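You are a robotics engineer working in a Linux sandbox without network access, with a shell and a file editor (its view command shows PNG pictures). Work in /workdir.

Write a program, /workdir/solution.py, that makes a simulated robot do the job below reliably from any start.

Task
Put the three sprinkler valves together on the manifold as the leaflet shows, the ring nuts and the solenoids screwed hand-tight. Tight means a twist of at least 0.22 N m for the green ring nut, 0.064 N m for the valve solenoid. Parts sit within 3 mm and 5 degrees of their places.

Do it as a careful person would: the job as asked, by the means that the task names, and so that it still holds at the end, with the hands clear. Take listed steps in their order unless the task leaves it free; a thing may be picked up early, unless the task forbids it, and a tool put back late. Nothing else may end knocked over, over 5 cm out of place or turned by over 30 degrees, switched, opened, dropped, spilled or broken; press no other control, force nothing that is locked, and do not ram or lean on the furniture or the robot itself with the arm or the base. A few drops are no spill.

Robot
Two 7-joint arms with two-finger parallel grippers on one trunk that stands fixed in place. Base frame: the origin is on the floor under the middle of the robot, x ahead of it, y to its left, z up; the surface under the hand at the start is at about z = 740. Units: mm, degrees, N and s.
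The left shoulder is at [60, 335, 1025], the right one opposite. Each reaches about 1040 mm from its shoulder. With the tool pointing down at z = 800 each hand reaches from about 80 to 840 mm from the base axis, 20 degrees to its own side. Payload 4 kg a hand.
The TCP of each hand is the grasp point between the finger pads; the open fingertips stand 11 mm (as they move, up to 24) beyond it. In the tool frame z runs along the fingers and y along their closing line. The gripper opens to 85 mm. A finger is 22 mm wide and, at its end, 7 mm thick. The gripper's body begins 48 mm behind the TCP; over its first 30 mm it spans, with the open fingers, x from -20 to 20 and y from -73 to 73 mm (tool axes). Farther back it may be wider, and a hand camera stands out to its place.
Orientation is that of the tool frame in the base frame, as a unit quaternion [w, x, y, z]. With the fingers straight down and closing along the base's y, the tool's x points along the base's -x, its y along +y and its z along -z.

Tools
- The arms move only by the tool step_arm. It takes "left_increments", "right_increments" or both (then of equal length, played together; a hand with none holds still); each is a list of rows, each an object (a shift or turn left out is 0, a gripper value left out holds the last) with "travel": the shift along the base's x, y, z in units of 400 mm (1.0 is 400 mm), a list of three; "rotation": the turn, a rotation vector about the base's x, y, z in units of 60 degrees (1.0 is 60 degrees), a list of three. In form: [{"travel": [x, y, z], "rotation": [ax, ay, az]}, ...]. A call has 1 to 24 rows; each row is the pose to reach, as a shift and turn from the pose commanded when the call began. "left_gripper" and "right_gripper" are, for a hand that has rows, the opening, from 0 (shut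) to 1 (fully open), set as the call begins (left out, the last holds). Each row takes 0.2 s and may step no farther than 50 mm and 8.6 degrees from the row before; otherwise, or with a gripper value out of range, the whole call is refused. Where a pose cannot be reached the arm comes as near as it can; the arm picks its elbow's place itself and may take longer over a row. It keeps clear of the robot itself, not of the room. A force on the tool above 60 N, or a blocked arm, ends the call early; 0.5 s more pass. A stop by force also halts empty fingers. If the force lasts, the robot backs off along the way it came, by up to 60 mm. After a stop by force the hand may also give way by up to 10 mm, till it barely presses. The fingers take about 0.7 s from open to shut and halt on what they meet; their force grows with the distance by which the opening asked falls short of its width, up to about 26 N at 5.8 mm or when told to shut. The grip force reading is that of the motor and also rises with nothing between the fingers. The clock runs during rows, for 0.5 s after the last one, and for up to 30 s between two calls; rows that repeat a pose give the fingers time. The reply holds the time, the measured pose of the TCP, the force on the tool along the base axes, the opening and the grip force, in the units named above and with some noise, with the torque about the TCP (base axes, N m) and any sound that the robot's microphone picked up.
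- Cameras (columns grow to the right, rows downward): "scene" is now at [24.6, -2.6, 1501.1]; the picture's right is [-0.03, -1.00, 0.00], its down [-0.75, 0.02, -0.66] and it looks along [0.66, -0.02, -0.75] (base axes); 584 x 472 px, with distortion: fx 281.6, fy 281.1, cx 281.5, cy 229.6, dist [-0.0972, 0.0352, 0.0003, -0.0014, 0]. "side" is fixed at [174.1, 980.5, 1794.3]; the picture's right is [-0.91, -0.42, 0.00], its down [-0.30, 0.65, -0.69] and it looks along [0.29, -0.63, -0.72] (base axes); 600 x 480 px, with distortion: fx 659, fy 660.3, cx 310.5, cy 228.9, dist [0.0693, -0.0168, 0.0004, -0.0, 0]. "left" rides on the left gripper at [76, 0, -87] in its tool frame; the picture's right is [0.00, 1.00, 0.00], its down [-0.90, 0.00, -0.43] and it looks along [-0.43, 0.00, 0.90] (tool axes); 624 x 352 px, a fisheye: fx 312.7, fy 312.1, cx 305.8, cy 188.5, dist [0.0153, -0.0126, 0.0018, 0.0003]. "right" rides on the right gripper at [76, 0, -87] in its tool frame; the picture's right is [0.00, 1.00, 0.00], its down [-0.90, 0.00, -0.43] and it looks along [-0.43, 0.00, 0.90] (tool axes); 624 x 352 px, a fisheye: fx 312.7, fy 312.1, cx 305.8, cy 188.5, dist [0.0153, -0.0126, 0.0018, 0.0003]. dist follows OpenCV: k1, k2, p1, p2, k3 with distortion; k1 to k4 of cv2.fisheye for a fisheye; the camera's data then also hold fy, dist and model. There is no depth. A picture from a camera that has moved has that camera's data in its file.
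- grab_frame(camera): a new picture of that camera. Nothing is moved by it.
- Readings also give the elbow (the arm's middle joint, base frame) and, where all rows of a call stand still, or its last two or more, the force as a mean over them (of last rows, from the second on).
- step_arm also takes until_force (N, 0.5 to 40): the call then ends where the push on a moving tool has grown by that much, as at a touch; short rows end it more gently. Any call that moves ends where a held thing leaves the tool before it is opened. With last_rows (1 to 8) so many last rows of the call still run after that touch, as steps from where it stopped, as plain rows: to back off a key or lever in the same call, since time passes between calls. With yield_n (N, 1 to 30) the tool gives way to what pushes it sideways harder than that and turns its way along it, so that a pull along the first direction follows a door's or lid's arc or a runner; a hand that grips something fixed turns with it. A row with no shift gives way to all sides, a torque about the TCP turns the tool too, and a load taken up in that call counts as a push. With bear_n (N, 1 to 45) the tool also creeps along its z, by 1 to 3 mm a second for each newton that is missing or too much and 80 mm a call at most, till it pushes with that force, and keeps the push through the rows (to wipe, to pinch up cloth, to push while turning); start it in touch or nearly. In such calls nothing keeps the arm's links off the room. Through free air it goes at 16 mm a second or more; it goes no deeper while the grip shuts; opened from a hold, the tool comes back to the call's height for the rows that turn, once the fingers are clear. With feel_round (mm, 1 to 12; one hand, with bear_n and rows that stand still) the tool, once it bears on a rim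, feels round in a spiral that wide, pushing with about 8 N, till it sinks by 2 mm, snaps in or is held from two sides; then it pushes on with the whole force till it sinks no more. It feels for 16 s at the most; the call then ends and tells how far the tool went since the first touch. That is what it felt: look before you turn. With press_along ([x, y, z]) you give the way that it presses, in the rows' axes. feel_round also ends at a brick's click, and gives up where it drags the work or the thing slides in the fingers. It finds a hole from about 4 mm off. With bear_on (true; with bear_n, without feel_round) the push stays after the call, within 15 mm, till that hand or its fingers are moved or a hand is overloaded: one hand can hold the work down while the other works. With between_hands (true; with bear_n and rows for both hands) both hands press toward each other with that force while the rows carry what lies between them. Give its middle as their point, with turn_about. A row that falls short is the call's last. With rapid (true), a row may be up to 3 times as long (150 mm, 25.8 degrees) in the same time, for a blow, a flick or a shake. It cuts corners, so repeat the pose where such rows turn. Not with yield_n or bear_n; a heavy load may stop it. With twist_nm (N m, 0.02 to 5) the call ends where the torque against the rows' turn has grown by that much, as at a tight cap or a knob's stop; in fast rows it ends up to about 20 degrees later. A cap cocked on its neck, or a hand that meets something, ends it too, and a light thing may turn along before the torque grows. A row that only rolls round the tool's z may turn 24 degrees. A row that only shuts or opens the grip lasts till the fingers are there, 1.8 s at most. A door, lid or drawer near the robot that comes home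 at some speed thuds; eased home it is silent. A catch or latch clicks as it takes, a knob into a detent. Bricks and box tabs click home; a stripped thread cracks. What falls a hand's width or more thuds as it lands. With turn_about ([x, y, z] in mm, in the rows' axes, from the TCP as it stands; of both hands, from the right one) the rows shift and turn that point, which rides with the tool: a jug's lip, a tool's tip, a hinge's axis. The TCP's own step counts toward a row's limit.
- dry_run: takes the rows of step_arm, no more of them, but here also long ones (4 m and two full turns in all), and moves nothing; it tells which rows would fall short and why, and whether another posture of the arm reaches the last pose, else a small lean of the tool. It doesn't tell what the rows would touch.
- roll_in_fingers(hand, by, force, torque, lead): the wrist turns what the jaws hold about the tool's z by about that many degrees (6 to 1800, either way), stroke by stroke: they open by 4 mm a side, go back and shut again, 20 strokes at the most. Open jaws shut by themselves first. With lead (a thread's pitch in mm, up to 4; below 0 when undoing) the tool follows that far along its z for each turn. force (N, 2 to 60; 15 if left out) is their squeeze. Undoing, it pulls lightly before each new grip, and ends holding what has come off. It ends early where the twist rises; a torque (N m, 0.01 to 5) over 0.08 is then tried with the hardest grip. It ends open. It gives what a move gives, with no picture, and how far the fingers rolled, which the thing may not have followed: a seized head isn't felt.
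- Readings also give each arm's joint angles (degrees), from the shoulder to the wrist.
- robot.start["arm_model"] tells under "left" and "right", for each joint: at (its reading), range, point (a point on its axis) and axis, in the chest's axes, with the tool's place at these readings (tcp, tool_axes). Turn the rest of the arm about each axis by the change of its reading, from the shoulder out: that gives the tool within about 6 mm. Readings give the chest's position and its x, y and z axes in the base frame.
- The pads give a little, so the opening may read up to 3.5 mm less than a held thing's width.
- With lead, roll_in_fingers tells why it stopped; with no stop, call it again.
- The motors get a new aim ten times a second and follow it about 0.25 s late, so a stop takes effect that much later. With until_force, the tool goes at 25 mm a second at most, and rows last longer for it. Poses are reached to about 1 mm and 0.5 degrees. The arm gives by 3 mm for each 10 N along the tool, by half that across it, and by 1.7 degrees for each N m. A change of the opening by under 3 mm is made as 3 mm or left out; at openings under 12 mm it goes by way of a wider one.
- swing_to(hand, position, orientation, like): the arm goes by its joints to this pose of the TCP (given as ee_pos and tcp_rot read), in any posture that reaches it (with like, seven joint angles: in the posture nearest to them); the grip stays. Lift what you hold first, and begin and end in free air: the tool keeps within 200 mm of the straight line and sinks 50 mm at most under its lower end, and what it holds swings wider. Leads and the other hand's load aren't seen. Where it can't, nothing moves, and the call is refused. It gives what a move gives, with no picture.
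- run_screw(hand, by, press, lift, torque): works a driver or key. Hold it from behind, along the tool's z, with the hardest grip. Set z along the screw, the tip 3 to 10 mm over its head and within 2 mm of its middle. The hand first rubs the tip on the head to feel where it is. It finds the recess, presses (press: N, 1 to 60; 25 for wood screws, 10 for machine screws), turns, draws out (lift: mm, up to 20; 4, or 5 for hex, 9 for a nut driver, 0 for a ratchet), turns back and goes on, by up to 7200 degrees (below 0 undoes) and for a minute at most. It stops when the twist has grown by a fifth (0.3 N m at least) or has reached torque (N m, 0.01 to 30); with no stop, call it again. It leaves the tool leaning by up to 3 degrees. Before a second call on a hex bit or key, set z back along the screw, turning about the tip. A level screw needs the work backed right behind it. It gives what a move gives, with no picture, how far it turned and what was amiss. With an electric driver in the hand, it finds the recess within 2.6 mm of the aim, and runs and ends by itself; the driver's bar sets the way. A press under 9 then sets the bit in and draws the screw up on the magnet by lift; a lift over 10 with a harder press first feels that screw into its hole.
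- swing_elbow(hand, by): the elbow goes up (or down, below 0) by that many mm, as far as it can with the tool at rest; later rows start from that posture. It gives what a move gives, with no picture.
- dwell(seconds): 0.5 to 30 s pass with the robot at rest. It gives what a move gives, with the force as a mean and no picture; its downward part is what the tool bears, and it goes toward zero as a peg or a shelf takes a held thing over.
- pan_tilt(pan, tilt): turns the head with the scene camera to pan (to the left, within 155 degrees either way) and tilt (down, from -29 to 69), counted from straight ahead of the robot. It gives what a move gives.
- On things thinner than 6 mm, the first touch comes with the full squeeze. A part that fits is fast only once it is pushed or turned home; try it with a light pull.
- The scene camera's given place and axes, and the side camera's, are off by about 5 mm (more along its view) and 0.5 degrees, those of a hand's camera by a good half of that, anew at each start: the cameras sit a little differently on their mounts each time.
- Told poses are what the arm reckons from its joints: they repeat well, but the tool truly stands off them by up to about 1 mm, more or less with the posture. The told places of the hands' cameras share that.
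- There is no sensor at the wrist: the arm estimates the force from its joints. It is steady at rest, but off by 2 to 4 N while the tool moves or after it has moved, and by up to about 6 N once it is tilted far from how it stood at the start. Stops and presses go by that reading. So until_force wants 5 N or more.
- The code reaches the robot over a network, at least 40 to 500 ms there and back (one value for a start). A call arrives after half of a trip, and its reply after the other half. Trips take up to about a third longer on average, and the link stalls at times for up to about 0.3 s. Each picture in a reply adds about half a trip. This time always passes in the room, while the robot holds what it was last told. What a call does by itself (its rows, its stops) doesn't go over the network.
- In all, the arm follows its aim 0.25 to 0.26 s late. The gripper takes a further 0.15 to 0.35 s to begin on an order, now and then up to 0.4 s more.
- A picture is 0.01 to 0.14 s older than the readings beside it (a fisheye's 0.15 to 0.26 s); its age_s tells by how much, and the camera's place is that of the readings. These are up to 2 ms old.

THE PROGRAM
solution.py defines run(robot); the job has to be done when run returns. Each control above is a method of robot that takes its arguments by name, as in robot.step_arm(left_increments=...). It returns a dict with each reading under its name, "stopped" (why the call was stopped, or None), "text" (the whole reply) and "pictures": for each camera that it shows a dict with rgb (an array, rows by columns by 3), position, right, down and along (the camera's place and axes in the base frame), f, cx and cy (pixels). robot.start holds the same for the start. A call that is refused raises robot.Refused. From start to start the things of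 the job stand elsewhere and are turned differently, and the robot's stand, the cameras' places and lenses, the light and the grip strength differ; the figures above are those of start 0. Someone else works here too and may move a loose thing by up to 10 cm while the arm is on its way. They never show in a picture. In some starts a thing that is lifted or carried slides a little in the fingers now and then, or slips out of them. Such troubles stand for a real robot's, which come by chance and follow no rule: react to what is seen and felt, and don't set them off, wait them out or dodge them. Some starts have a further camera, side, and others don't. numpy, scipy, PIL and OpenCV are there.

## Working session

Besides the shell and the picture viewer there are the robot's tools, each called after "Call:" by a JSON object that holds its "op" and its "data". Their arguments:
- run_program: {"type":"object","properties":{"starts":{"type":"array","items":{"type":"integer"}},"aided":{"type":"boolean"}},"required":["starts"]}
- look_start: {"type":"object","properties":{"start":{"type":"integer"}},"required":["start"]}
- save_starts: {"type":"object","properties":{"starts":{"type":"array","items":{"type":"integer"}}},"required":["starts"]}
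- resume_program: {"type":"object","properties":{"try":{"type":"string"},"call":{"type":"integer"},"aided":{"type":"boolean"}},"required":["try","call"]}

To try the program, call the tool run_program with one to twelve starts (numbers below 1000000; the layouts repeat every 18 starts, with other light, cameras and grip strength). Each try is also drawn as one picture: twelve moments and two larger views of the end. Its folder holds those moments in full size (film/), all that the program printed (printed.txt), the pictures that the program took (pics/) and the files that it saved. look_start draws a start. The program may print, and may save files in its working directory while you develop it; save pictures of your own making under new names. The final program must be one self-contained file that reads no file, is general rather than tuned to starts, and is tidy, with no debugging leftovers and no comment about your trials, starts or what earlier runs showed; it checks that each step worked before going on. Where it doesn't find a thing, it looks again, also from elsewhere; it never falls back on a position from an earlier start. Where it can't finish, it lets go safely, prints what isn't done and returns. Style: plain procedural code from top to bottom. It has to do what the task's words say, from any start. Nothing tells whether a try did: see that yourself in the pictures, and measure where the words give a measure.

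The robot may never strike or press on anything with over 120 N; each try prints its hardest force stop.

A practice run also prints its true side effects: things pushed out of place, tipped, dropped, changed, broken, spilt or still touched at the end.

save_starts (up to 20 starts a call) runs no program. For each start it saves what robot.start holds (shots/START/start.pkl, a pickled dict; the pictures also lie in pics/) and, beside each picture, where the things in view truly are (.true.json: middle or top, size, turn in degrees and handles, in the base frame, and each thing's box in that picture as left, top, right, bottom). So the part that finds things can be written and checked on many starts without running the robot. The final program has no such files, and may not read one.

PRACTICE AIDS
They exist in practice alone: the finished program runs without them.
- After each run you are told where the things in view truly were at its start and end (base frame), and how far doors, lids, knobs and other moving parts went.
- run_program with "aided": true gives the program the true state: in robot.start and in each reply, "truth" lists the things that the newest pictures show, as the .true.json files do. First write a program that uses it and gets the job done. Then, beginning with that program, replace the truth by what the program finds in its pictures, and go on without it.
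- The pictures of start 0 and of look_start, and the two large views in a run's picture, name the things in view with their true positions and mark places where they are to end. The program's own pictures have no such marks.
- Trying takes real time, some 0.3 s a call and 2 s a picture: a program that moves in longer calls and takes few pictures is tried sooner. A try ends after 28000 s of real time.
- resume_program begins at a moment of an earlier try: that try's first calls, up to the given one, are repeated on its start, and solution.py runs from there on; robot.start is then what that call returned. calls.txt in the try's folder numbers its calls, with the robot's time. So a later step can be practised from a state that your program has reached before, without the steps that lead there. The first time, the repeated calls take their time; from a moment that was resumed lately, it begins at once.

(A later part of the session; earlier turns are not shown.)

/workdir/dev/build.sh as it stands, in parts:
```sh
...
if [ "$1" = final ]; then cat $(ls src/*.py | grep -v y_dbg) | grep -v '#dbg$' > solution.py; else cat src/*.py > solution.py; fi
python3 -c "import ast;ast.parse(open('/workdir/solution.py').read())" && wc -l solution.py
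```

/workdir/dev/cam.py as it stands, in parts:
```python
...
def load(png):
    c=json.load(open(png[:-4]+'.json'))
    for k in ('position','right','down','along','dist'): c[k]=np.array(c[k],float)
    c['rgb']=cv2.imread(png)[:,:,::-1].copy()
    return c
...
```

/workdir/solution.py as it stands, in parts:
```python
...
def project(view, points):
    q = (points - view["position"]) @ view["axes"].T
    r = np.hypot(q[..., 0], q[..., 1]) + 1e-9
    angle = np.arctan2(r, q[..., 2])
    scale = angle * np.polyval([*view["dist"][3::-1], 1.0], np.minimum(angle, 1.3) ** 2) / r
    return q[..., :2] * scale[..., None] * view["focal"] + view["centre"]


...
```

Call:
{"op": "run_program", "data": {"starts": [235,236,237,238,239,240,241,242,243,244,245,246], "aided": false}}

```text
start 235: the program ran to its end; ended at 1609 s after 775 calls; force stops 0; side effects: none; picture: runs/039_start235/film.png
truly, at the start (base frame, mm): sprinkler manifold middle [480.0, 200.0, 773.0], turned -90.0 degrees; valve diaphragm middle [422.0, 447.0, 753.0], turned 149.0 degrees; valve spring middle [621.0, 433.0, 749.0], turned -94.0 degrees; valve bonnet middle [708.0, -20.0, 756.0], turned 65.0 degrees; valve diaphragm middle [633.0, 188.0, 753.0], turned -148.0 degrees; valve spring middle [615.0, 269.0, 749.0], turned -152.0 degrees; valve bonnet middle [328.0, -157.0, 756.0], turned -97.0 degrees; valve diaphragm middle [631.0, 337.0, 753.0], turned 20.0 degrees; valve spring middle [351.0, 585.0, 749.0], turned 122.0 degrees; valve bonnet middle [354.0, -59.0, 756.0], turned 142.0 degrees; green ring nut middle [468.0, -222.0, 749.0], turned -71.0 degrees; valve solenoid middle [329.0, 327.0, 754.0], turned -51.0 degrees; green ring nut middle [444.0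, -76.0, 749.0], turned -171.0 degrees; valve solenoid middle [268.0, 276.0, 754.0], turned 148.0 degrees; green ring nut middle [546.0, -129.0, 749.0], turned -90.0 degrees; valve solenoid middle [347.0, 93.0, 754.0], turned 85.0 degrees
truly, at the end (base frame, mm): sprinkler manifold middle [480.0, 202.0, 773.0], turned -90.0 degrees; valve diaphragm middle [465.0, 297.0, 800.0], turned 119.0 degrees; valve spring middle [465.0, 107.0, 808.0], turned -125.0 degrees; valve bonnet middle [464.0, 108.0, 816.0], turned 35.0 degrees; valve diaphragm middle [464.0, 108.0, 800.0], turned -148.0 degrees; valve spring middle [466.0, 297.0, 808.0], turned -152.0 degrees; valve bonnet middle [465.0, 298.0, 816.0], turned -37.0 degrees; valve diaphragm middle [465.0, 202.0, 800.0], turned -10.0 degrees; valve spring middle [465.0, 202.0, 808.0], turned 78.0 degrees; valve bonnet middle [465.0, 203.0, 816.0], turned -173.0 degrees; green ring nut middle [464.0, 108.0, 805.0], turned 147.0 degrees; valve solenoid middle [465.0, 203.0, 849.0], turned 87.0 degrees; green ring nut middle [465.0, 298.0, 805.0], turned 46.0 degrees; valve solenoid middle [464.0, 108.0, 849.0], turned 51.0 degrees; green ring nut middle [465.0, 203.0, 805.0], turned 94.0 degrees; valve solenoid middle [465.0, 298.0, 849.0], turned -175.0 degrees
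All three valves are built, and their ring nuts and solenoids are tight.

start 236: the program ran to its end; ended at 1650 s after 794 calls; force stops 0; side effects: none; picture: runs/039_start236/film.png
truly, at the start (base frame, mm): sprinkler manifold middle [510.0, 94.0, 773.0], turned 87.0 degrees; valve diaphragm middle [415.0, 415.0, 753.0], turned 96.0 degrees; valve spring middle [421.0, 532.0, 749.0], turned 119.0 degrees; valve bonnet middle [403.0, -203.0, 756.0], turned 70.0 degrees; valve diaphragm middle [332.0, 266.0, 753.0], turned 168.0 degrees; valve spring middle [482.0, 300.0, 749.0], turned 53.0 degrees; valve bonnet middle [375.0, -87.0, 756.0], turned 175.0 degrees; valve diaphragm middle [586.0, 436.0, 753.0], turned -168.0 degrees; valve spring middle [443.0, 315.0, 749.0], turned 84.0 degrees; valve bonnet middle [654.0, -77.0, 756.0], turned -61.0 degrees; green ring nut middle [410.0, -293.0, 749.0], turned 84.0 degrees; valve solenoid middle [400.0, 353.0, 754.0], turned -25.0 degrees; green ring nut middle [572.0, -199.0, 749.0], turned 87.0 degrees; valve solenoid middle [346.0, 173.0, 754.0], turned 61.0 degrees; green ring nut middle [698.0, -228.0, 749.0], turned -97.0 degrees; valve solenoid middle [649.0, 24.0, 754.0], turned -166.0 degrees
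truly, at the end (base frame, mm): sprinkler manifold middle [523.0, 96.0, 773.0], turned 86.0 degrees; valve diaphragm middle [544.0, 190.0, 800.0], turned 64.0 degrees; valve spring middle [533.0, 0.0, 808.0], turned 54.0 degrees; valve bonnet middle [532.0, 0.0, 816.0], turned 84.0 degrees; valve spring middle [538.0, 95.0, 808.0], turned 22.0 degrees; valve bonnet middle [539.0, 95.0, 816.0], turned -159.0 degrees; valve diaphragm middle [533.0, 1.0, 800.0], turned 142.0 degrees; valve spring middle [544.0, 190.0, 808.0], turned 69.0 degrees; valve bonnet middle [544.0, 190.0, 816.0], turned -52.0 degrees; green ring nut middle [544.0, 190.0, 805.0], turned -59.0 degrees; valve solenoid middle [539.0, 95.0, 849.0], turned 148.0 degrees; green ring nut middle [532.0, 1.0, 805.0], turned -83.0 degrees; valve solenoid middle [544.0, 190.0, 849.0], turned 57.0 degrees; green ring nut middle [538.0, 95.0, 805.0], turned 108.0 degrees; valve solenoid middle [532.0, 0.0, 849.0], turned 3.0 degrees; pipe elbow middle [900.0, -400.0, 764.0], turned -65.0 degrees
All three valves are built, and their ring nuts and solenoids are tight.

start 237: the program ran to its end; ended at 1942 s after 910 calls; force stops 0; side effects: none; picture: runs/039_start237/film.png
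truly, at the start (base frame, mm): sprinkler manifold middle [465.0, 151.0, 773.0], turned -98.0 degrees; valve diaphragm middle [544.0, 523.0, 753.0], turned -91.0 degrees; valve spring middle [599.0, 224.0, 749.0], turned 53.0 degrees; valve bonnet middle [322.0, -214.0, 756.0], turned 89.0 degrees; valve diaphragm middle [370.0, 473.0, 753.0], turned -98.0 degrees; valve spring middle [355.0, 395.0, 749.0], turned 178.0 degrees; valve bonnet middle [323.0, -325.0, 756.0], turned 84.0 degrees; valve diaphragm middle [576.0, 388.0, 753.0], turned -55.0 degrees; valve spring middle [511.0, 430.0, 749.0], turned 14.0 degrees; valve bonnet middle [520.0, -132.0, 756.0], turned -95.0 degrees; green ring nut middle [428.0, -139.0, 749.0], turned -58.0 degrees; valve solenoid middle [218.0, 304.0, 754.0], turned 34.0 degrees; green ring nut middle [302.0, -127.0, 749.0], turned -57.0 degrees; valve solenoid middle [205.0, -131.0, 754.0], turned 176.0 degrees; green ring nut middle [559.0, -247.0, 749.0], turned 146.0 degrees; valve solenoid middle [315.0, 333.0, 754.0], turned -6.0 degrees
truly, at the end (base frame, mm): sprinkler manifold middle [471.0, 156.0, 773.0], turned -96.0 degrees; valve diaphragm middle [456.0, 157.0, 800.0], turned -136.0 degrees; valve bonnet middle [456.0, 158.0, 816.0], turned 135.0 degrees; valve diaphragm middle [466.0, 252.0, 800.0], turned -141.0 degrees; valve spring middle [457.0, 157.0, 808.0], turned 133.0 degrees; valve bonnet middle [445.0, 63.0, 816.0], turned 116.0 degrees; valve diaphragm middle [446.0, 63.0, 800.0], turned -94.0 degrees; valve spring middle [467.0, 252.0, 808.0], turned -14.0 degrees; valve bonnet middle [467.0, 252.0, 816.0], turned -65.0 degrees; green ring nut middle [456.0, 157.0, 805.0], turned 133.0 degrees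; valve solenoid middle [445.0, 63.0, 849.0], turned -131.0 degrees; green ring nut middle [466.0, 252.0, 805.0], turned 163.0 degrees; valve solenoid middle [456.0, 158.0, 849.0], turned -2.0 degrees; green ring nut middle [445.0, 63.0, 805.0], turned 29.0 degrees; valve solenoid middle [467.0, 252.0, 849.0], turned 95.0 degrees; pipe elbow middle [800.0, -400.0, 764.0], turned -65.0 degrees
All three valves are built, and their ring nuts and solenoids are tight.

start 238: the program ran to its end; ended at 1499 s after 739 calls; force stops 0; side effects: none; picture: runs/039_start238/film.png
truly, at the start (base frame, mm): sprinkler manifold middle [530.0, 150.0, 773.0], turned -90.0 degrees; valve diaphragm middle [411.0, 351.0, 753.0], turned -89.0 degrees; valve spring middle [678.0, 221.0, 749.0], turned 70.0 degrees; valve bonnet middle [460.0, -55.0, 756.0], turned 112.0 degrees; valve diaphragm middle [600.0, 394.0, 753.0], turned 80.0 degrees; valve spring middle [328.0, 302.0, 749.0], turned 48.0 degrees; valve bonnet middle [342.0, -4.0, 756.0], turned 137.0 degrees; valve diaphragm middle [748.0, 500.0, 753.0], turned -134.0 degrees; valve spring middle [658.0, 325.0, 749.0], turned 4.0 degrees; valve bonnet middle [645.0, -42.0, 756.0], turned -176.0 degrees; green ring nut middle [337.0, -228.0, 749.0], turned -113.0 degrees; valve solenoid middle [409.0, 503.0, 754.0], turned 171.0 degrees; green ring nut middle [463.0, -251.0, 749.0], turned 140.0 degrees; valve solenoid middle [425.0, 83.0, 754.0], turned -12.0 degrees; green ring nut middle [567.0, -136.0, 749.0], turned -138.0 degrees; valve solenoid middle [474.0, -147.0, 754.0], turned -43.0 degrees
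truly, at the end (base frame, mm): sprinkler manifold middle [532.0, 152.0, 773.0], turned -90.0 degrees; valve diaphragm middle [516.0, 58.0, 800.0], turned -120.0 degrees; valve spring middle [517.0, 152.0, 808.0], turned 144.0 degrees; valve bonnet middle [518.0, 247.0, 816.0], turned 142.0 degrees; valve diaphragm middle [517.0, 152.0, 800.0], turned 51.0 degrees; valve spring middle [516.0, 58.0, 808.0], turned 34.0 degrees; valve bonnet middle [517.0, 58.0, 816.0], turned 153.0 degrees; valve diaphragm middle [517.0, 248.0, 800.0], turned -164.0 degrees; valve spring middle [518.0, 248.0, 808.0], turned -2.0 degrees; valve bonnet middle [518.0, 153.0, 816.0], turned -161.0 degrees; green ring nut middle [517.0, 152.0, 805.0], turned 104.0 degrees; valve solenoid middle [518.0, 153.0, 849.0], turned -63.0 degrees; green ring nut middle [517.0, 57.0, 805.0], turned -1.0 degrees; valve solenoid middle [517.0, 58.0, 849.0], turned -51.0 degrees; green ring nut middle [517.0, 247.0, 805.0], turned 65.0 degrees; valve solenoid middle [518.0, 247.0, 849.0], turned -96.0 degrees
All three valves are built, and their ring nuts and solenoids are tight.

start 239: the program ran to its end; ended at 1762 s after 816 calls; force stops 0; side effects: none; picture: runs/039_start239/film.png
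truly, at the start (base frame, mm): sprinkler manifold middle [430.0, 250.0, 773.0], turned -90.0 degrees; valve diaphragm middle [306.0, 433.0, 753.0], turned 106.0 degrees; valve spring middle [218.0, 419.0, 749.0], turned -4.0 degrees; valve bonnet middle [373.0, 47.0, 756.0], turned -5.0 degrees; valve diaphragm middle [501.0, 461.0, 753.0], turned -31.0 degrees; valve spring middle [549.0, 297.0, 749.0], turned -81.0 degrees; valve bonnet middle [592.0, 226.0, 756.0], turned 46.0 degrees; valve diaphragm middle [522.0, 571.0, 753.0], turned 38.0 degrees; valve spring middle [422.0, 434.0, 749.0], turned 85.0 degrees; valve bonnet middle [577.0, 88.0, 756.0], turned -120.0 degrees; green ring nut middle [531.0, -8.0, 749.0], turned -31.0 degrees; valve solenoid middle [362.0, 588.0, 754.0], turned 39.0 degrees; green ring nut middle [303.0, -54.0, 749.0], turned -55.0 degrees; valve solenoid middle [243.0, 177.0, 754.0], turned -50.0 degrees; green ring nut middle [421.0, -92.0, 749.0], turned -120.0 degrees; valve solenoid middle [215.0, 42.0, 754.0], turned 141.0 degrees
truly, at the end (base frame, mm): sprinkler manifold middle [427.0, 254.0, 773.0], turned -90.0 degrees; valve diaphragm middle [413.0, 159.0, 800.0], turned 61.0 degrees; valve spring middle [413.0, 160.0, 808.0], turned 18.0 degrees; valve bonnet middle [413.0, 349.0, 816.0], turned 25.0 degrees; valve diaphragm middle [413.0, 349.0, 800.0], turned -43.0 degrees; valve spring middle [413.0, 254.0, 808.0], turned -107.0 degrees; valve bonnet middle [413.0, 254.0, 816.0], turned 45.0 degrees; valve diaphragm middle [413.0, 254.0, 800.0], turned -11.0 degrees; valve spring middle [413.0, 349.0, 808.0], turned 58.0 degrees; valve bonnet middle [412.0, 160.0, 816.0], turned -123.0 degrees; green ring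 nut middle [412.0, 254.0, 805.0], turned 29.0 degrees; valve solenoid middle [413.0, 349.0, 849.0], turned 124.0 degrees; green ring nut middle [413.0, 349.0, 805.0], turned 163.0 degrees; valve solenoid middle [413.0, 254.0, 849.0], turned -67.0 degrees; green ring nut middle [412.0, 159.0, 805.0], turned 68.0 degrees; valve solenoid middle [412.0, 160.0, 849.0], turned 132.0 degrees
All three valves are built, and their ring nuts and solenoids are tight.

start 240: the program ran to its end; ended at 1799 s after 770 calls; force stops 0; side effects: none; picture: runs/039_start240/film.png
truly, at the start (base frame, mm): sprinkler manifold middle [607.0, 245.0, 773.0], turned 77.0 degrees; valve diaphragm middle [633.0, 593.0, 753.0], turned 66.0 degrees; valve spring middle [460.0, 600.0, 749.0], turned 164.0 degrees; valve bonnet middle [552.0, 4.0, 756.0], turned 92.0 degrees; valve diaphragm middle [457.0, 461.0, 753.0], turned -170.0 degrees; valve spring middle [724.0, 503.0, 749.0], turned -124.0 degrees; valve bonnet middle [646.0, 3.0, 756.0], turned -59.0 degrees; valve diaphragm middle [550.0, 487.0, 753.0], turned -98.0 degrees; valve spring middle [697.0, 461.0, 749.0], turned 39.0 degrees; valve bonnet middle [391.0, 77.0, 756.0], turned -54.0 degrees; green ring nut middle [472.0, -12.0, 749.0], turned -63.0 degrees; valve solenoid middle [380.0, 416.0, 754.0], turned 14.0 degrees; green ring nut middle [516.0, -179.0, 749.0], turned -22.0 degrees; valve solenoid middle [404.0, 580.0, 754.0], turned -46.0 degrees; green ring nut middle [620.0, -89.0, 749.0], turned 77.0 degrees; valve solenoid middle [351.0, 290.0, 754.0], turned 178.0 degrees
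truly, at the end (base frame, mm): sprinkler manifold middle [612.0, 249.0, 773.0], turned 77.0 degrees; valve diaphragm middle [647.0, 339.0, 800.0], turned 35.0 degrees; valve spring middle [647.0, 339.0, 808.0], turned 136.0 degrees; valve bonnet middle [647.0, 338.0, 816.0], turned 139.0 degrees; valve diaphragm middle [626.0, 246.0, 800.0], turned 160.0 degrees; valve spring middle [626.0, 246.0, 808.0], turned -140.0 degrees; valve bonnet middle [606.0, 153.0, 816.0], turned -44.0 degrees; valve diaphragm middle [605.0, 153.0, 800.0], turned -129.0 degrees; valve spring middle [606.0, 154.0, 808.0], turned 5.0 degrees; valve bonnet middle [626.0, 246.0, 816.0], turned -24.0 degrees; green ring nut middle [626.0, 246.0, 805.0], turned 160.0 degrees; valve solenoid middle [606.0, 153.0, 849.0], turned 49.0 degrees; green ring nut middle [647.0, 339.0, 805.0], turned 166.0 degrees; valve solenoid middle [626.0, 246.0, 849.0], turned 71.0 degrees; green ring nut middle [606.0, 153.0, 805.0], turned -94.0 degrees; valve solenoid middle [647.0, 338.0, 849.0], turned -78.0 degrees
All three valves are built, and their ring nuts and solenoids are tight.

start 241: the program ran to its end; ended at 1961 s after 894 calls; force stops 0; side effects: none; picture: runs/039_start241/film.png
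truly, at the start (base frame, mm): sprinkler manifold middle [414.0, 148.0, 773.0], turned -93.0 degrees; valve diaphragm middle [446.0, 471.0, 753.0], turned 151.0 degrees; valve spring middle [589.0, 363.0, 749.0], turned 105.0 degrees; valve bonnet middle [501.0, -60.0, 756.0], turned 30.0 degrees; valve diaphragm middle [300.0, 369.0, 753.0], turned 107.0 degrees; valve spring middle [366.0, 451.0, 749.0], turned 50.0 degrees; valve bonnet middle [443.0, -262.0, 756.0], turned 164.0 degrees; valve diaphragm middle [231.0, 309.0, 753.0], turned 143.0 degrees; valve spring middle [726.0, 436.0, 749.0], turned 40.0 degrees; valve bonnet middle [475.0, 345.0, 756.0], turned -2.0 degrees; green ring nut middle [273.0, -228.0, 749.0], turned 82.0 degrees; valve solenoid middle [551.0, 150.0, 754.0], turned 93.0 degrees; green ring nut middle [439.0, -162.0, 749.0], turned 11.0 degrees; valve solenoid middle [207.0, -153.0, 754.0], turned 133.0 degrees; green ring nut middle [607.0, -104.0, 749.0], turned 66.0 degrees; valve solenoid middle [268.0, 29.0, 754.0], turned 22.0 degrees
truly, at the end (base frame, mm): sprinkler manifold middle [420.0, 150.0, 773.0], turned -95.0 degrees; valve diaphragm middle [412.0, 246.0, 800.0], turned 104.0 degrees; valve spring middle [405.0, 150.0, 808.0], turned 76.0 degrees; valve bonnet middle [413.0, 246.0, 816.0], turned 63.0 degrees; valve diaphragm middle [405.0, 151.0, 800.0], turned 62.0 degrees; valve spring middle [413.0, 245.0, 808.0], turned 9.0 degrees; valve bonnet middle [397.0, 56.0, 816.0], turned 174.0 degrees; valve spring middle [397.0, 56.0, 808.0], turned -25.0 degrees; valve bonnet middle [405.0, 151.0, 816.0], turned -48.0 degrees; green ring nut middle [397.0, 56.0, 805.0], turned -18.0 degrees; valve solenoid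 middle [397.0, 56.0, 849.0], turned -49.0 degrees; green ring nut middle [405.0, 151.0, 805.0], turned -161.0 degrees; valve solenoid middle [413.0, 246.0, 849.0], turned 45.0 degrees; green ring nut middle [412.0, 246.0, 805.0], turned -91.0 degrees; valve solenoid middle [405.0, 151.0, 849.0], turned 62.0 degrees; pipe elbow middle [800.0, -350.0, 764.0], turned -65.0 degrees
All three valves are built, and their ring nuts and solenoids are tight.

start 242: the program ran to its end; ended at 1645 s after 799 calls; force stops 0; side effects: none; picture: runs/039_start242/film.png
truly, at the start (base frame, mm): sprinkler manifold middle [613.0, 102.0, 773.0], turned -84.0 degrees; valve diaphragm middle [685.0, 337.0, 753.0], turned 19.0 degrees; valve spring middle [474.0, 245.0, 749.0], turned 157.0 degrees; valve bonnet middle [498.0, -135.0, 756.0], turned -45.0 degrees; valve diaphragm middle [584.0, 351.0, 753.0], turned 136.0 degrees; valve spring middle [575.0, 428.0, 749.0], turned 90.0 degrees; valve bonnet middle [426.0, -232.0, 756.0], turned -121.0 degrees; valve diaphragm middle [816.0, 169.0, 753.0], turned -169.0 degrees; valve spring middle [738.0, 385.0, 749.0], turned 57.0 degrees; valve bonnet middle [660.0, -263.0, 756.0], turned 96.0 degrees; green ring nut middle [805.0, -112.0, 749.0], turned -2.0 degrees; valve solenoid middle [761.0, 168.0, 754.0], turned 6.0 degrees; green ring nut middle [775.0, 68.0, 749.0], turned 40.0 degrees; valve solenoid middle [453.0, 301.0, 754.0], turned -138.0 degrees; green ring nut middle [510.0, -315.0, 749.0], turned 179.0 degrees; valve solenoid middle [600.0, -162.0, 754.0], turned 56.0 degrees
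truly, at the end (base frame, mm): sprinkler manifold middle [619.0, 101.0, 773.0], turned -84.0 degrees; valve diaphragm middle [595.0, 194.0, 800.0], turned 7.0 degrees; valve spring middle [613.0, 6.0, 808.0], turned 153.0 degrees; valve bonnet middle [596.0, 193.0, 816.0], turned -15.0 degrees; valve diaphragm middle [604.0, 100.0, 800.0], turned 105.0 degrees; valve spring middle [594.0, 195.0, 808.0], turned 60.0 degrees; valve bonnet middle [605.0, 99.0, 816.0], turned -72.0 degrees; valve diaphragm middle [614.0, 5.0, 800.0], turned 172.0 degrees; valve spring middle [604.0, 100.0, 808.0], turned 27.0 degrees; valve bonnet middle [614.0, 5.0, 816.0], turned 137.0 degrees; green ring nut middle [613.0, 5.0, 805.0], turned -160.0 degrees; valve solenoid middle [614.0, 5.0, 849.0], turned 108.0 degrees; green ring nut middle [604.0, 99.0, 805.0], turned -164.0 degrees; valve solenoid middle [605.0, 99.0, 849.0], turned 139.0 degrees; green ring nut middle [595.0, 194.0, 805.0], turned 7.0 degrees; valve solenoid middle [596.0, 193.0, 849.0], turned 59.0 degrees
All three valves are built, and their ring nuts and solenoids are tight.

start 243: the program ran to its end; ended at 1809 s after 872 calls; force stops 0; side effects: none; picture: runs/039_start243/film.png
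truly, at the start (base frame, mm): sprinkler manifold middle [571.0, 20.0, 773.0], turned -89.0 degrees; valve diaphragm middle [509.0, 362.0, 753.0], turned 31.0 degrees; valve spring middle [643.0, 294.0, 749.0], turned -17.0 degrees; valve bonnet middle [314.0, -101.0, 756.0], turned -112.0 degrees; valve diaphragm middle [438.0, -10.0, 753.0], turned 32.0 degrees; valve spring middle [429.0, 111.0, 749.0], turned 172.0 degrees; valve bonnet middle [295.0, -384.0, 756.0], turned -122.0 degrees; valve diaphragm middle [608.0, 368.0, 753.0], turned 56.0 degrees; valve spring middle [532.0, 225.0, 749.0], turned -32.0 degrees; valve bonnet middle [633.0, -191.0, 756.0], turned 110.0 degrees; green ring nut middle [390.0, -311.0, 749.0], turned -159.0 degrees; valve solenoid middle [280.0, 265.0, 754.0], turned 45.0 degrees; green ring nut middle [477.0, -326.0, 749.0], turned 172.0 degrees; valve solenoid middle [266.0, 167.0, 754.0], turned 16.0 degrees; green ring nut middle [415.0, -121.0, 749.0], turned -54.0 degrees; valve solenoid middle [354.0, -236.0, 754.0], turned -159.0 degrees
truly, at the end (base frame, mm): sprinkler manifold middle [565.0, 14.0, 773.0], turned -89.0 degrees; valve diaphragm middle [550.0, 13.0, 800.0], turned -18.0 degrees; valve spring middle [549.0, 13.0, 808.0], turned -44.0 degrees; valve bonnet middle [547.0, 108.0, 816.0], turned -81.0 degrees; valve diaphragm middle [548.0, 108.0, 800.0], turned 47.0 degrees; valve bonnet middle [552.0, -82.0, 816.0], turned -62.0 degrees; valve diaphragm middle [552.0, -82.0, 800.0], turned 10.0 degrees; valve bonnet middle [550.0, 13.0, 816.0], turned 141.0 degrees; green ring nut middle [552.0, -82.0, 805.0], turned 57.0 degrees; valve solenoid middle [552.0, -82.0, 849.0], turned 17.0 degrees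; green ring nut middle [550.0, 13.0, 805.0], turned 45.0 degrees; valve solenoid middle [550.0, 13.0, 849.0], turned 156.0 degrees; green ring nut middle [547.0, 108.0, 805.0], turned 151.0 degrees; valve solenoid middle [547.0, 108.0, 849.0], turned -56.0 degrees; pipe elbow middle [850.0, -450.0, 764.0], turned -65.0 degrees; hose clip middle [820.0, -560.0, 746.0], turned -20.0 degrees
All three valves are built, and their ring nuts and solenoids are tight.

start 244: the program ran to its end; ended at 1745 s after 769 calls; force stops 0; side effects: none; picture: runs/039_start244/film.png
truly, at the start (base frame, mm): sprinkler manifold middle [499.0, 110.0, 773.0], turned -92.0 degrees; valve diaphragm middle [300.0, 178.0, 753.0], turned 156.0 degrees; valve spring middle [501.0, 479.0, 749.0], turned 47.0 degrees; valve bonnet middle [370.0, -81.0, 756.0], turned 92.0 degrees; valve diaphragm middle [345.0, 366.0, 753.0], turned 79.0 degrees; valve spring middle [552.0, 363.0, 749.0], turned 133.0 degrees; valve bonnet middle [581.0, -270.0, 756.0], turned 39.0 degrees; valve diaphragm middle [581.0, 459.0, 753.0], turned 120.0 degrees; valve spring middle [628.0, 215.0, 749.0], turned -112.0 degrees; valve bonnet middle [576.0, -130.0, 756.0], turned 33.0 degrees; green ring nut middle [366.0, -299.0, 749.0], turned 36.0 degrees; valve solenoid middle [315.0, 295.0, 754.0], turned -102.0 degrees; green ring nut middle [443.0, -165.0, 749.0], turned -116.0 degrees; valve solenoid middle [607.0, 318.0, 754.0], turned 109.0 degrees; green ring nut middle [763.0, -143.0, 749.0], turned -158.0 degrees; valve solenoid middle [300.0, 11.0, 754.0], turned 122.0 degrees
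truly, at the end (base frame, mm): sprinkler manifold middle [501.0, 107.0, 773.0], turned -91.0 degrees; valve diaphragm middle [484.0, 13.0, 800.0], turned 139.0 degrees; valve spring middle [487.0, 107.0, 808.0], turned 1.0 degrees; valve bonnet middle [488.0, 202.0, 816.0], turned 126.0 degrees; valve diaphragm middle [488.0, 203.0, 800.0], turned 50.0 degrees; valve spring middle [488.0, 203.0, 808.0], turned 109.0 degrees; valve bonnet middle [484.0, 12.0, 816.0], turned 38.0 degrees; valve diaphragm middle [486.0, 107.0, 800.0], turned 74.0 degrees; valve spring middle [483.0, 12.0, 808.0], turned -52.0 degrees; valve bonnet middle [487.0, 107.0, 816.0], turned 49.0 degrees; green ring nut middle [486.0, 107.0, 805.0], turned -121.0 degrees; valve solenoid middle [487.0, 107.0, 849.0], turned -130.0 degrees; green ring nut middle [488.0, 202.0, 805.0], turned 89.0 degrees; valve solenoid middle [484.0, 12.0, 849.0], turned 166.0 degrees; green ring nut middle [484.0, 12.0, 805.0], turned 15.0 degrees; valve solenoid middle [488.0, 202.0, 849.0], turned -178.0 degrees
All three valves are built, and their ring nuts and solenoids are tight.

start 245: the program ran to its end; ended at 1722 s after 846 calls; force stops 0; side effects: none; picture: runs/039_start245/film.png
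truly, at the start (base frame, mm): sprinkler manifold middle [635.0, 76.0, 773.0], turned -90.0 degrees; valve diaphragm middle [516.0, 374.0, 753.0], turned -128.0 degrees; valve spring middle [522.0, 145.0, 749.0], turned 71.0 degrees; valve bonnet middle [497.0, -120.0, 756.0], turned 64.0 degrees; valve diaphragm middle [871.0, 364.0, 753.0], turned -5.0 degrees; valve spring middle [641.0, 284.0, 749.0], turned -156.0 degrees; valve bonnet middle [579.0, -161.0, 756.0], turned -50.0 degrees; valve diaphragm middle [595.0, 487.0, 753.0], turned 79.0 degrees; valve spring middle [763.0, 174.0, 749.0], turned 82.0 degrees; valve bonnet middle [760.0, -152.0, 756.0], turned 158.0 degrees; green ring nut middle [454.0, -210.0, 749.0], turned 19.0 degrees; valve solenoid middle [455.0, 368.0, 754.0], turned 12.0 degrees; green ring nut middle [495.0, -346.0, 749.0], turned 15.0 degrees; valve solenoid middle [550.0, 292.0, 754.0], turned 180.0 degrees; green ring nut middle [593.0, -269.0, 749.0], turned 72.0 degrees; valve solenoid middle [762.0, -43.0, 754.0], turned -92.0 degrees
truly, at the end (base frame, mm): sprinkler manifold middle [642.0, 76.0, 773.0], turned -91.0 degrees; valve diaphragm middle [629.0, 172.0, 800.0], turned -162.0 degrees; valve bonnet middle [629.0, 172.0, 816.0], turned 93.0 degrees; valve diaphragm middle [625.0, -19.0, 800.0], turned -51.0 degrees; valve spring middle [630.0, 172.0, 808.0], turned -179.0 degrees; valve bonnet middle [627.0, 77.0, 816.0], turned -20.0 degrees; valve diaphragm middle [627.0, 77.0, 800.0], turned 33.0 degrees; valve spring middle [625.0, -19.0, 808.0], turned 52.0 degrees; valve bonnet middle [626.0, -18.0, 816.0], turned -177.0 degrees; green ring nut middle [629.0, 172.0, 805.0], turned -122.0 degrees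; valve solenoid middle [629.0, 172.0, 849.0], turned 56.0 degrees; green ring nut middle [627.0, 77.0, 805.0], turned 149.0 degrees; valve solenoid middle [627.0, 77.0, 849.0], turned 123.0 degrees; green ring nut middle [625.0, -18.0, 805.0], turned 170.0 degrees; valve solenoid middle [626.0, -18.0, 849.0], turned 173.0 degrees
All three valves are built, and their ring nuts and solenoids are tight.

start 246: the program ran to its end; ended at 1863 s after 747 calls; force stops 0; side effects: none; picture: runs/039_start246/film.png
truly, at the start (base frame, mm): sprinkler manifold middle [580.0, 200.0, 773.0], turned -90.0 degrees; valve diaphragm middle [859.0, 416.0, 753.0], turned 136.0 degrees; valve spring middle [585.0, 434.0, 749.0], turned -111.0 degrees; valve bonnet middle [672.0, -23.0, 756.0], turned -80.0 degrees; valve diaphragm middle [551.0, 608.0, 753.0], turned 9.0 degrees; valve spring middle [446.0, 487.0, 749.0], turned 178.0 degrees; valve bonnet middle [454.0, -155.0, 756.0], turned 114.0 degrees; valve diaphragm middle [739.0, 82.0, 753.0], turned -8.0 degrees; valve spring middle [687.0, 130.0, 749.0], turned -98.0 degrees; valve bonnet middle [662.0, -150.0, 756.0], turned -108.0 degrees; green ring nut middle [563.0, -151.0, 749.0], turned -86.0 degrees; valve solenoid middle [691.0, 346.0, 754.0], turned -75.0 degrees; green ring nut middle [548.0, -49.0, 749.0], turned -172.0 degrees; valve solenoid middle [453.0, -2.0, 754.0], turned -130.0 degrees; green ring nut middle [348.0, -81.0, 749.0], turned -166.0 degrees; valve solenoid middle [365.0, 19.0, 754.0], turned -60.0 degrees
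truly, at the end (base frame, mm): sprinkler manifold middle [582.0, 203.0, 773.0], turned -91.0 degrees; valve diaphragm middle [566.0, 108.0, 800.0], turned 120.0 degrees; valve spring middle [569.0, 299.0, 808.0], turned -127.0 degrees; valve bonnet middle [568.0, 204.0, 816.0], turned -66.0 degrees; valve diaphragm middle [569.0, 299.0, 800.0], turned -20.0 degrees; valve spring middle [566.0, 108.0, 808.0], turned 132.0 degrees; valve bonnet middle [569.0, 298.0, 816.0], turned 158.0 degrees; valve diaphragm middle [568.0, 203.0, 800.0], turned -8.0 degrees; valve spring middle [568.0, 204.0, 808.0], turned -99.0 degrees; valve bonnet middle [566.0, 109.0, 816.0], turned -80.0 degrees; green ring nut middle [567.0, 204.0, 805.0], turned 27.0 degrees; valve solenoid middle [566.0, 109.0, 849.0], turned -79.0 degrees; green ring nut middle [569.0, 299.0, 805.0], turned 32.0 degrees; valve solenoid middle [568.0, 204.0, 849.0], turned -73.0 degrees; green ring nut middle [566.0, 109.0, 805.0], turned 38.0 degrees; valve solenoid middle [569.0, 298.0, 849.0], turned -97.0 degrees
All three valves are built, and their ring nuts and solenoids are tight.
```

```bash
cd /workdir && cmp solution.py dev/final_039.py && echo same && ls runs/039_start243 runs/039_start243/film && ls runs/039_start243/pics | wc -l && head -5 runs/039_start243/calls.txt | cut -c1-300 && grep -n "twist" runs/039_start243/calls.txt | head -8 | cut -c1-400; cat runs/039_start243/printed.txt | cut -c1-300; cat dev/pics.py
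```

```text
same
runs/039_start243:
calls.txt
film
film.png
pics
printed.txt
solution.py

runs/039_start243/film:
00_0s.png
01_39s.png
02_97s.png
03_139s.png
04_220s.png
05_368s.png
06_610s.png
07_840s.png
08_1071s.png
09_1278s.png
10_1578s.png
11_1809s.png
170
1 0.1 s dry_run
2 0.2 s dry_run
3 5.2 s step_arm
4 5.2 s dry_run
5 8.1 s step_arm
All three valves are built, and their ring nuts and solenoids are tight.
exec(open('/workdir/dev/ups.py').read().split("\nif __name__")[0])
import json
def picview(run,n,table=None,mount=np.zeros(6)):
    f=glob.glob(f'/workdir/runs/{run}/pics/{n}_*.png')[0]; p=json.load(open(f[:-4]+'.json'))
    v={"rgb":cv2.imread(f)[...,::-1].copy(),"position":np.array(p["position"],float),"axes":np.array([p["right"],p["down"],p["along"]],float),"dist":p["dist"],"focal":np.array([p["f"],p["fy"]]),"centre":np.array([p["cx"],p["cy"]])}
    v=remounted(v,mount); v['open']=np.pad(np.ones(np.array(v['rgb'].shape[:2])-6,np.float32),3)
    read_colours(v,table_colour(v['rgb']) if table is None else table); return v
```

View /workdir/runs/039_start243/film.png

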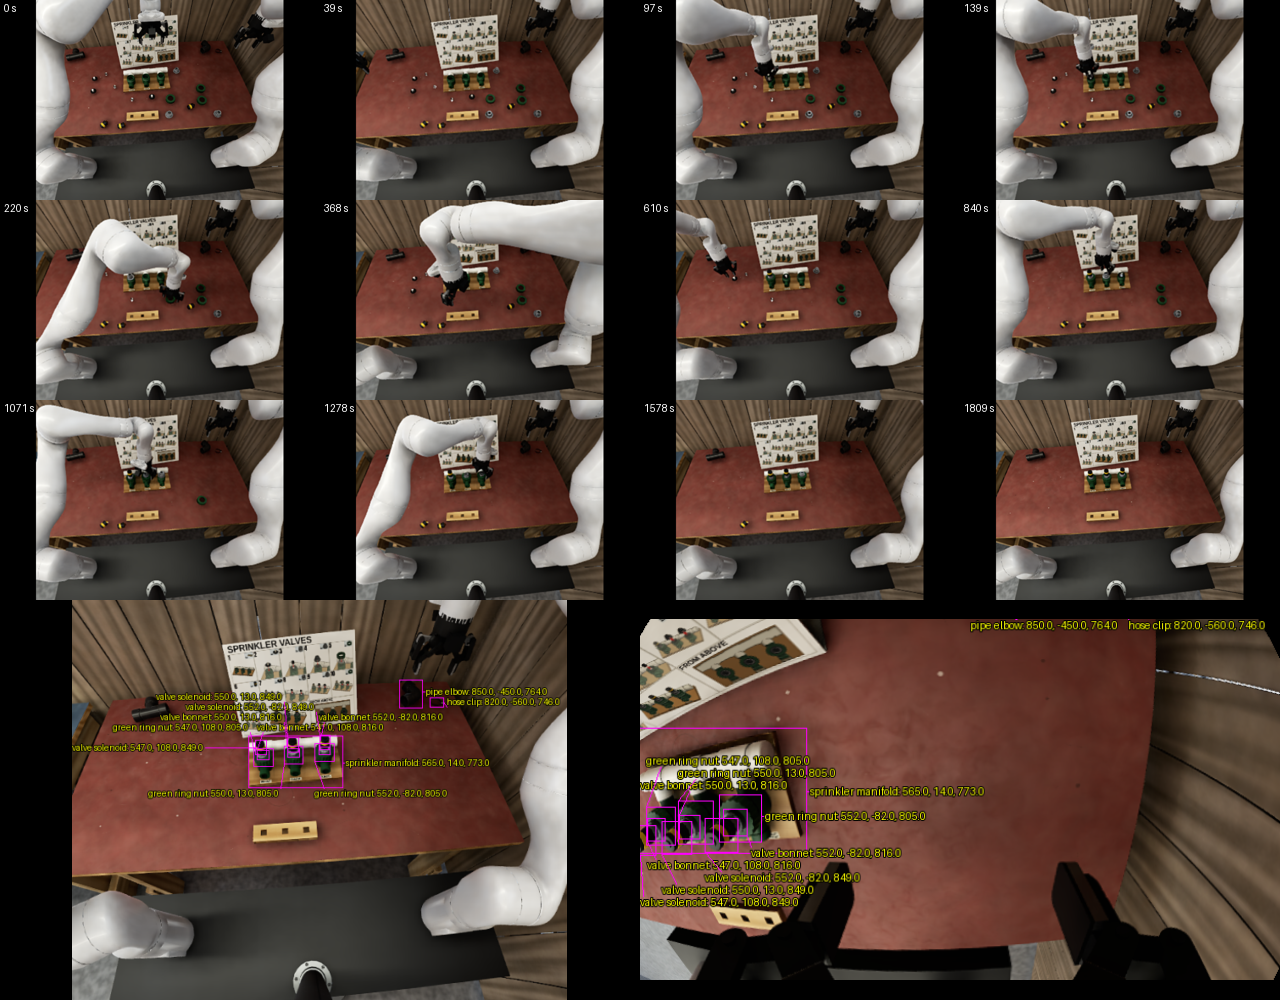

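```bash
cd /workdir && cat > dev/hidden.py <<'EOF'
import sys,glob,json,cv2,numpy as np
exec(open('/workdir/solution.py').read())
V={236:[(544,190),(538,95),(533,0)],237:[(466,252),(456,157),(445,63)],241:[(413,246),(405,151),(397,56)],243:[(547,108),(550,13),(552,-82)],245:[(629,172),(627,77),(625,-18)]}
rows=[]
for s,vs in V.items():
    per=[[],[],[]]
    for f in sorted(glob.glob(f'/workdir/runs/039_start{s}/pics/*.png')):
        p=json.load(open(f[:-4]+'.json'))
        if not ('left' in f[-10:] or 'right' in f[-10:]): continue
        v={"position":np.array(p["position"],float),"axes":np.array([p["right"],p["down"],p["along"]],float),"dist":p["dist"],"focal":np.array([p["f"],p["fy"]]),"centre":np.array([p["cx"],p["cy"]])}
        for i,(x,y) in enumerate(vs):
            P=np.array([x,y,810.]); u=project(v,P); r=np.linalg.norm(P-v['position'])
            if r<215 and abs(u[0]-306)<45 and 60<u[1]<260:
                im=cv2.imread(f); c=cv2.getRectSubPix(im,(130,130),(float(u[0]),float(u[1])))
                c=cv2.resize(np.clip(c*1.3,0,255).astype(np.uint8),(110,110)); cv2.putText(c,f"{s} {f.split('/')[-1].split('_')[0]}",(2,11),0,0.38,(0,255,255),1); per[i].append(c)
    for l in per:
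        l=l[:10]+[np.zeros((110,110,3),np.uint8)]*(10-len(l[:10])); rows.append(np.hstack(l))
cv2.imwrite('/workdir/dev/hidden_a.png',np.vstack(rows[:9])); cv2.imwrite('/workdir/dev/hidden_b.png',np.vstack(rows[9:]))
EOF
python3 dev/hidden.py; for r in runs/039_*; do echo $r $(grep -c roll_in $r/calls.txt) $(grep -c swing_to $r/calls.txt) $(ls $r/pics/*.png | wc -l); done; grep -v -E "dry_run|grab_frame" runs/039_start243/calls.txt | awk '{$1="";$2="";$3="";print}' | sort | uniq -c | sort -rn | head; grep -i -E "twist|torque" runs/038_start223/log.txt | head -20 | cut -c1-260
```

```text
runs/039_start235 6 0 80
runs/039_start236 6 0 80
runs/039_start237 6 0 85
runs/039_start238 6 0 80
runs/039_start239 6 0 94
runs/039_start240 6 0 87
runs/039_start241 6 0 87
runs/039_start242 6 0 82
runs/039_start243 6 1 85
runs/039_start244 6 0 79
runs/039_start245 6 0 84
runs/039_start246 6 0 81
    448    step_arm
      6    roll_in_fingers
      4    swing_elbow
      1    swing_to
389 step left 24 {bear_n: 12, twist_nm: 0.35} [ 405.2  243.4  819.5 -108.     0.1] w 58.90 F [-4.9 -0.2 12.4] J [ 15  27   1 122  -1  31 -84]  
389 twist nut 43.30 z 819.50 [0.38 0.   0.15] 
395 step left 24 {bear_n: 12, twist_nm: 0.35} [ 404.7  244.   818.8 -150.9    0. ] w 58.90 F [-5.6  1.2 12. ] J [  6  28 -10 121   9  31 -52]  
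395 twist nut 42.95 z 818.80 [ 0.   -0.22  0.07] 
400 step left 24 {bear_n: 12, twist_nm: 0.35} [ 405.2  244.5  818.7 -194.5   -0. ] w 58.90 F [-5.   1.  12.8] J [ -3  30 -22 121  20  33 -19]  
400 twist nut 43.55 z 818.70 [ 0.23 -0.02  0.  ] 
407 step left 24 {bear_n: 12, twist_nm: 0.35} [ 406.   244.9  818.  -237.4    0.1] w 58.90 F [-4.2  3.5 10.7] J [-11  33 -34 120  31  36  13]  
407 twist nut 42.91 z 818.00 [ 0.19 -0.2   0.  ] 
410 step left 24 {bear_n: 12, twist_nm: 0.35} [ 406.1  244.9  818.  -250.     0.3] w 58.90 F [-1.1 -0.9  0.6] J [-13  34 -37 120  34  37  23] stopped in row 8 (left hand): the torque grew by the amount asked; the commanded pose is now the measured one 
410 twist nut 12.66 z 818.00 [ 0.14 -0.36  0.16] stopped in row 8 (left hand): the torque grew by the amount 
413 step left 24 {bear_n: 12, twist_nm: 0.35} [ 405.9  245.   817.9 -251.8    0.2] w 58.90 F [-3.9 -0.5  1.6] J [-13  34 -37 120  34  37  24] stopped in row 6 (left hand): the torque grew by the amount asked; the commanded pose is now the measured one 
413 twist nut 1.72 z 817.90 [ 0.22 -0.82 -0.14] stopped in row 6 (left hand): the torque grew by the amount 
602 step left 24 {bear_n: 12, twist_nm: 0.16} [ 407.3  244.3  864.6 -107.6   -0.2] w 27.60 F [-4.2  1.  13.6] J [  8  22  -8 118   5  40 -91]  
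602 twist solenoid 43.14 z 864.60 [ 0.14  0.07 -0.04] 
610 step left 24 {bear_n: 12, twist_nm: 0.16} [ 407.2  244.4  864.4 -147.3   -0.3] w 27.60 F [-0.7  0.   0.1] J [  0  23 -18 118  11  40 -58] stopped in row 23 (left hand): the torque grew by the amount asked; the commanded pose is now the measured one 
610 twist solenoid 39.69 z 864.40 [-0.03 -0.07  0.09] stopped in row 23 (left hand): the torque grew by the amount
615 step left 24 {bear_n: 12, twist_nm: 0.16} [ 407.2  244.5  864.3 -161.5   -0.5] w 27.60 F [-4.9  0.9 13.1] J [ -3  24 -22 118  14  40 -46]  
615 twist solenoid 14.21 z 864.30 [-0.03 -0.27  0.1 ] 
620 step left 24 {bear_n: 12, twist_nm: 0.16} [ 407.6  244.7  864.1 -184.7   -0.5] w 27.60 F [-0.6  0.1  0.3] J [ -7  24 -28 118  17  41 -27] stopped in row 15 (left hand): the torque grew by the amount asked; the commanded pose is now the measured one 
620 twist solenoid 23.23 z 864.10 [ 0.06 -0.17  0.08] stopped in row 15 (left hand): the torque grew by the amount
```

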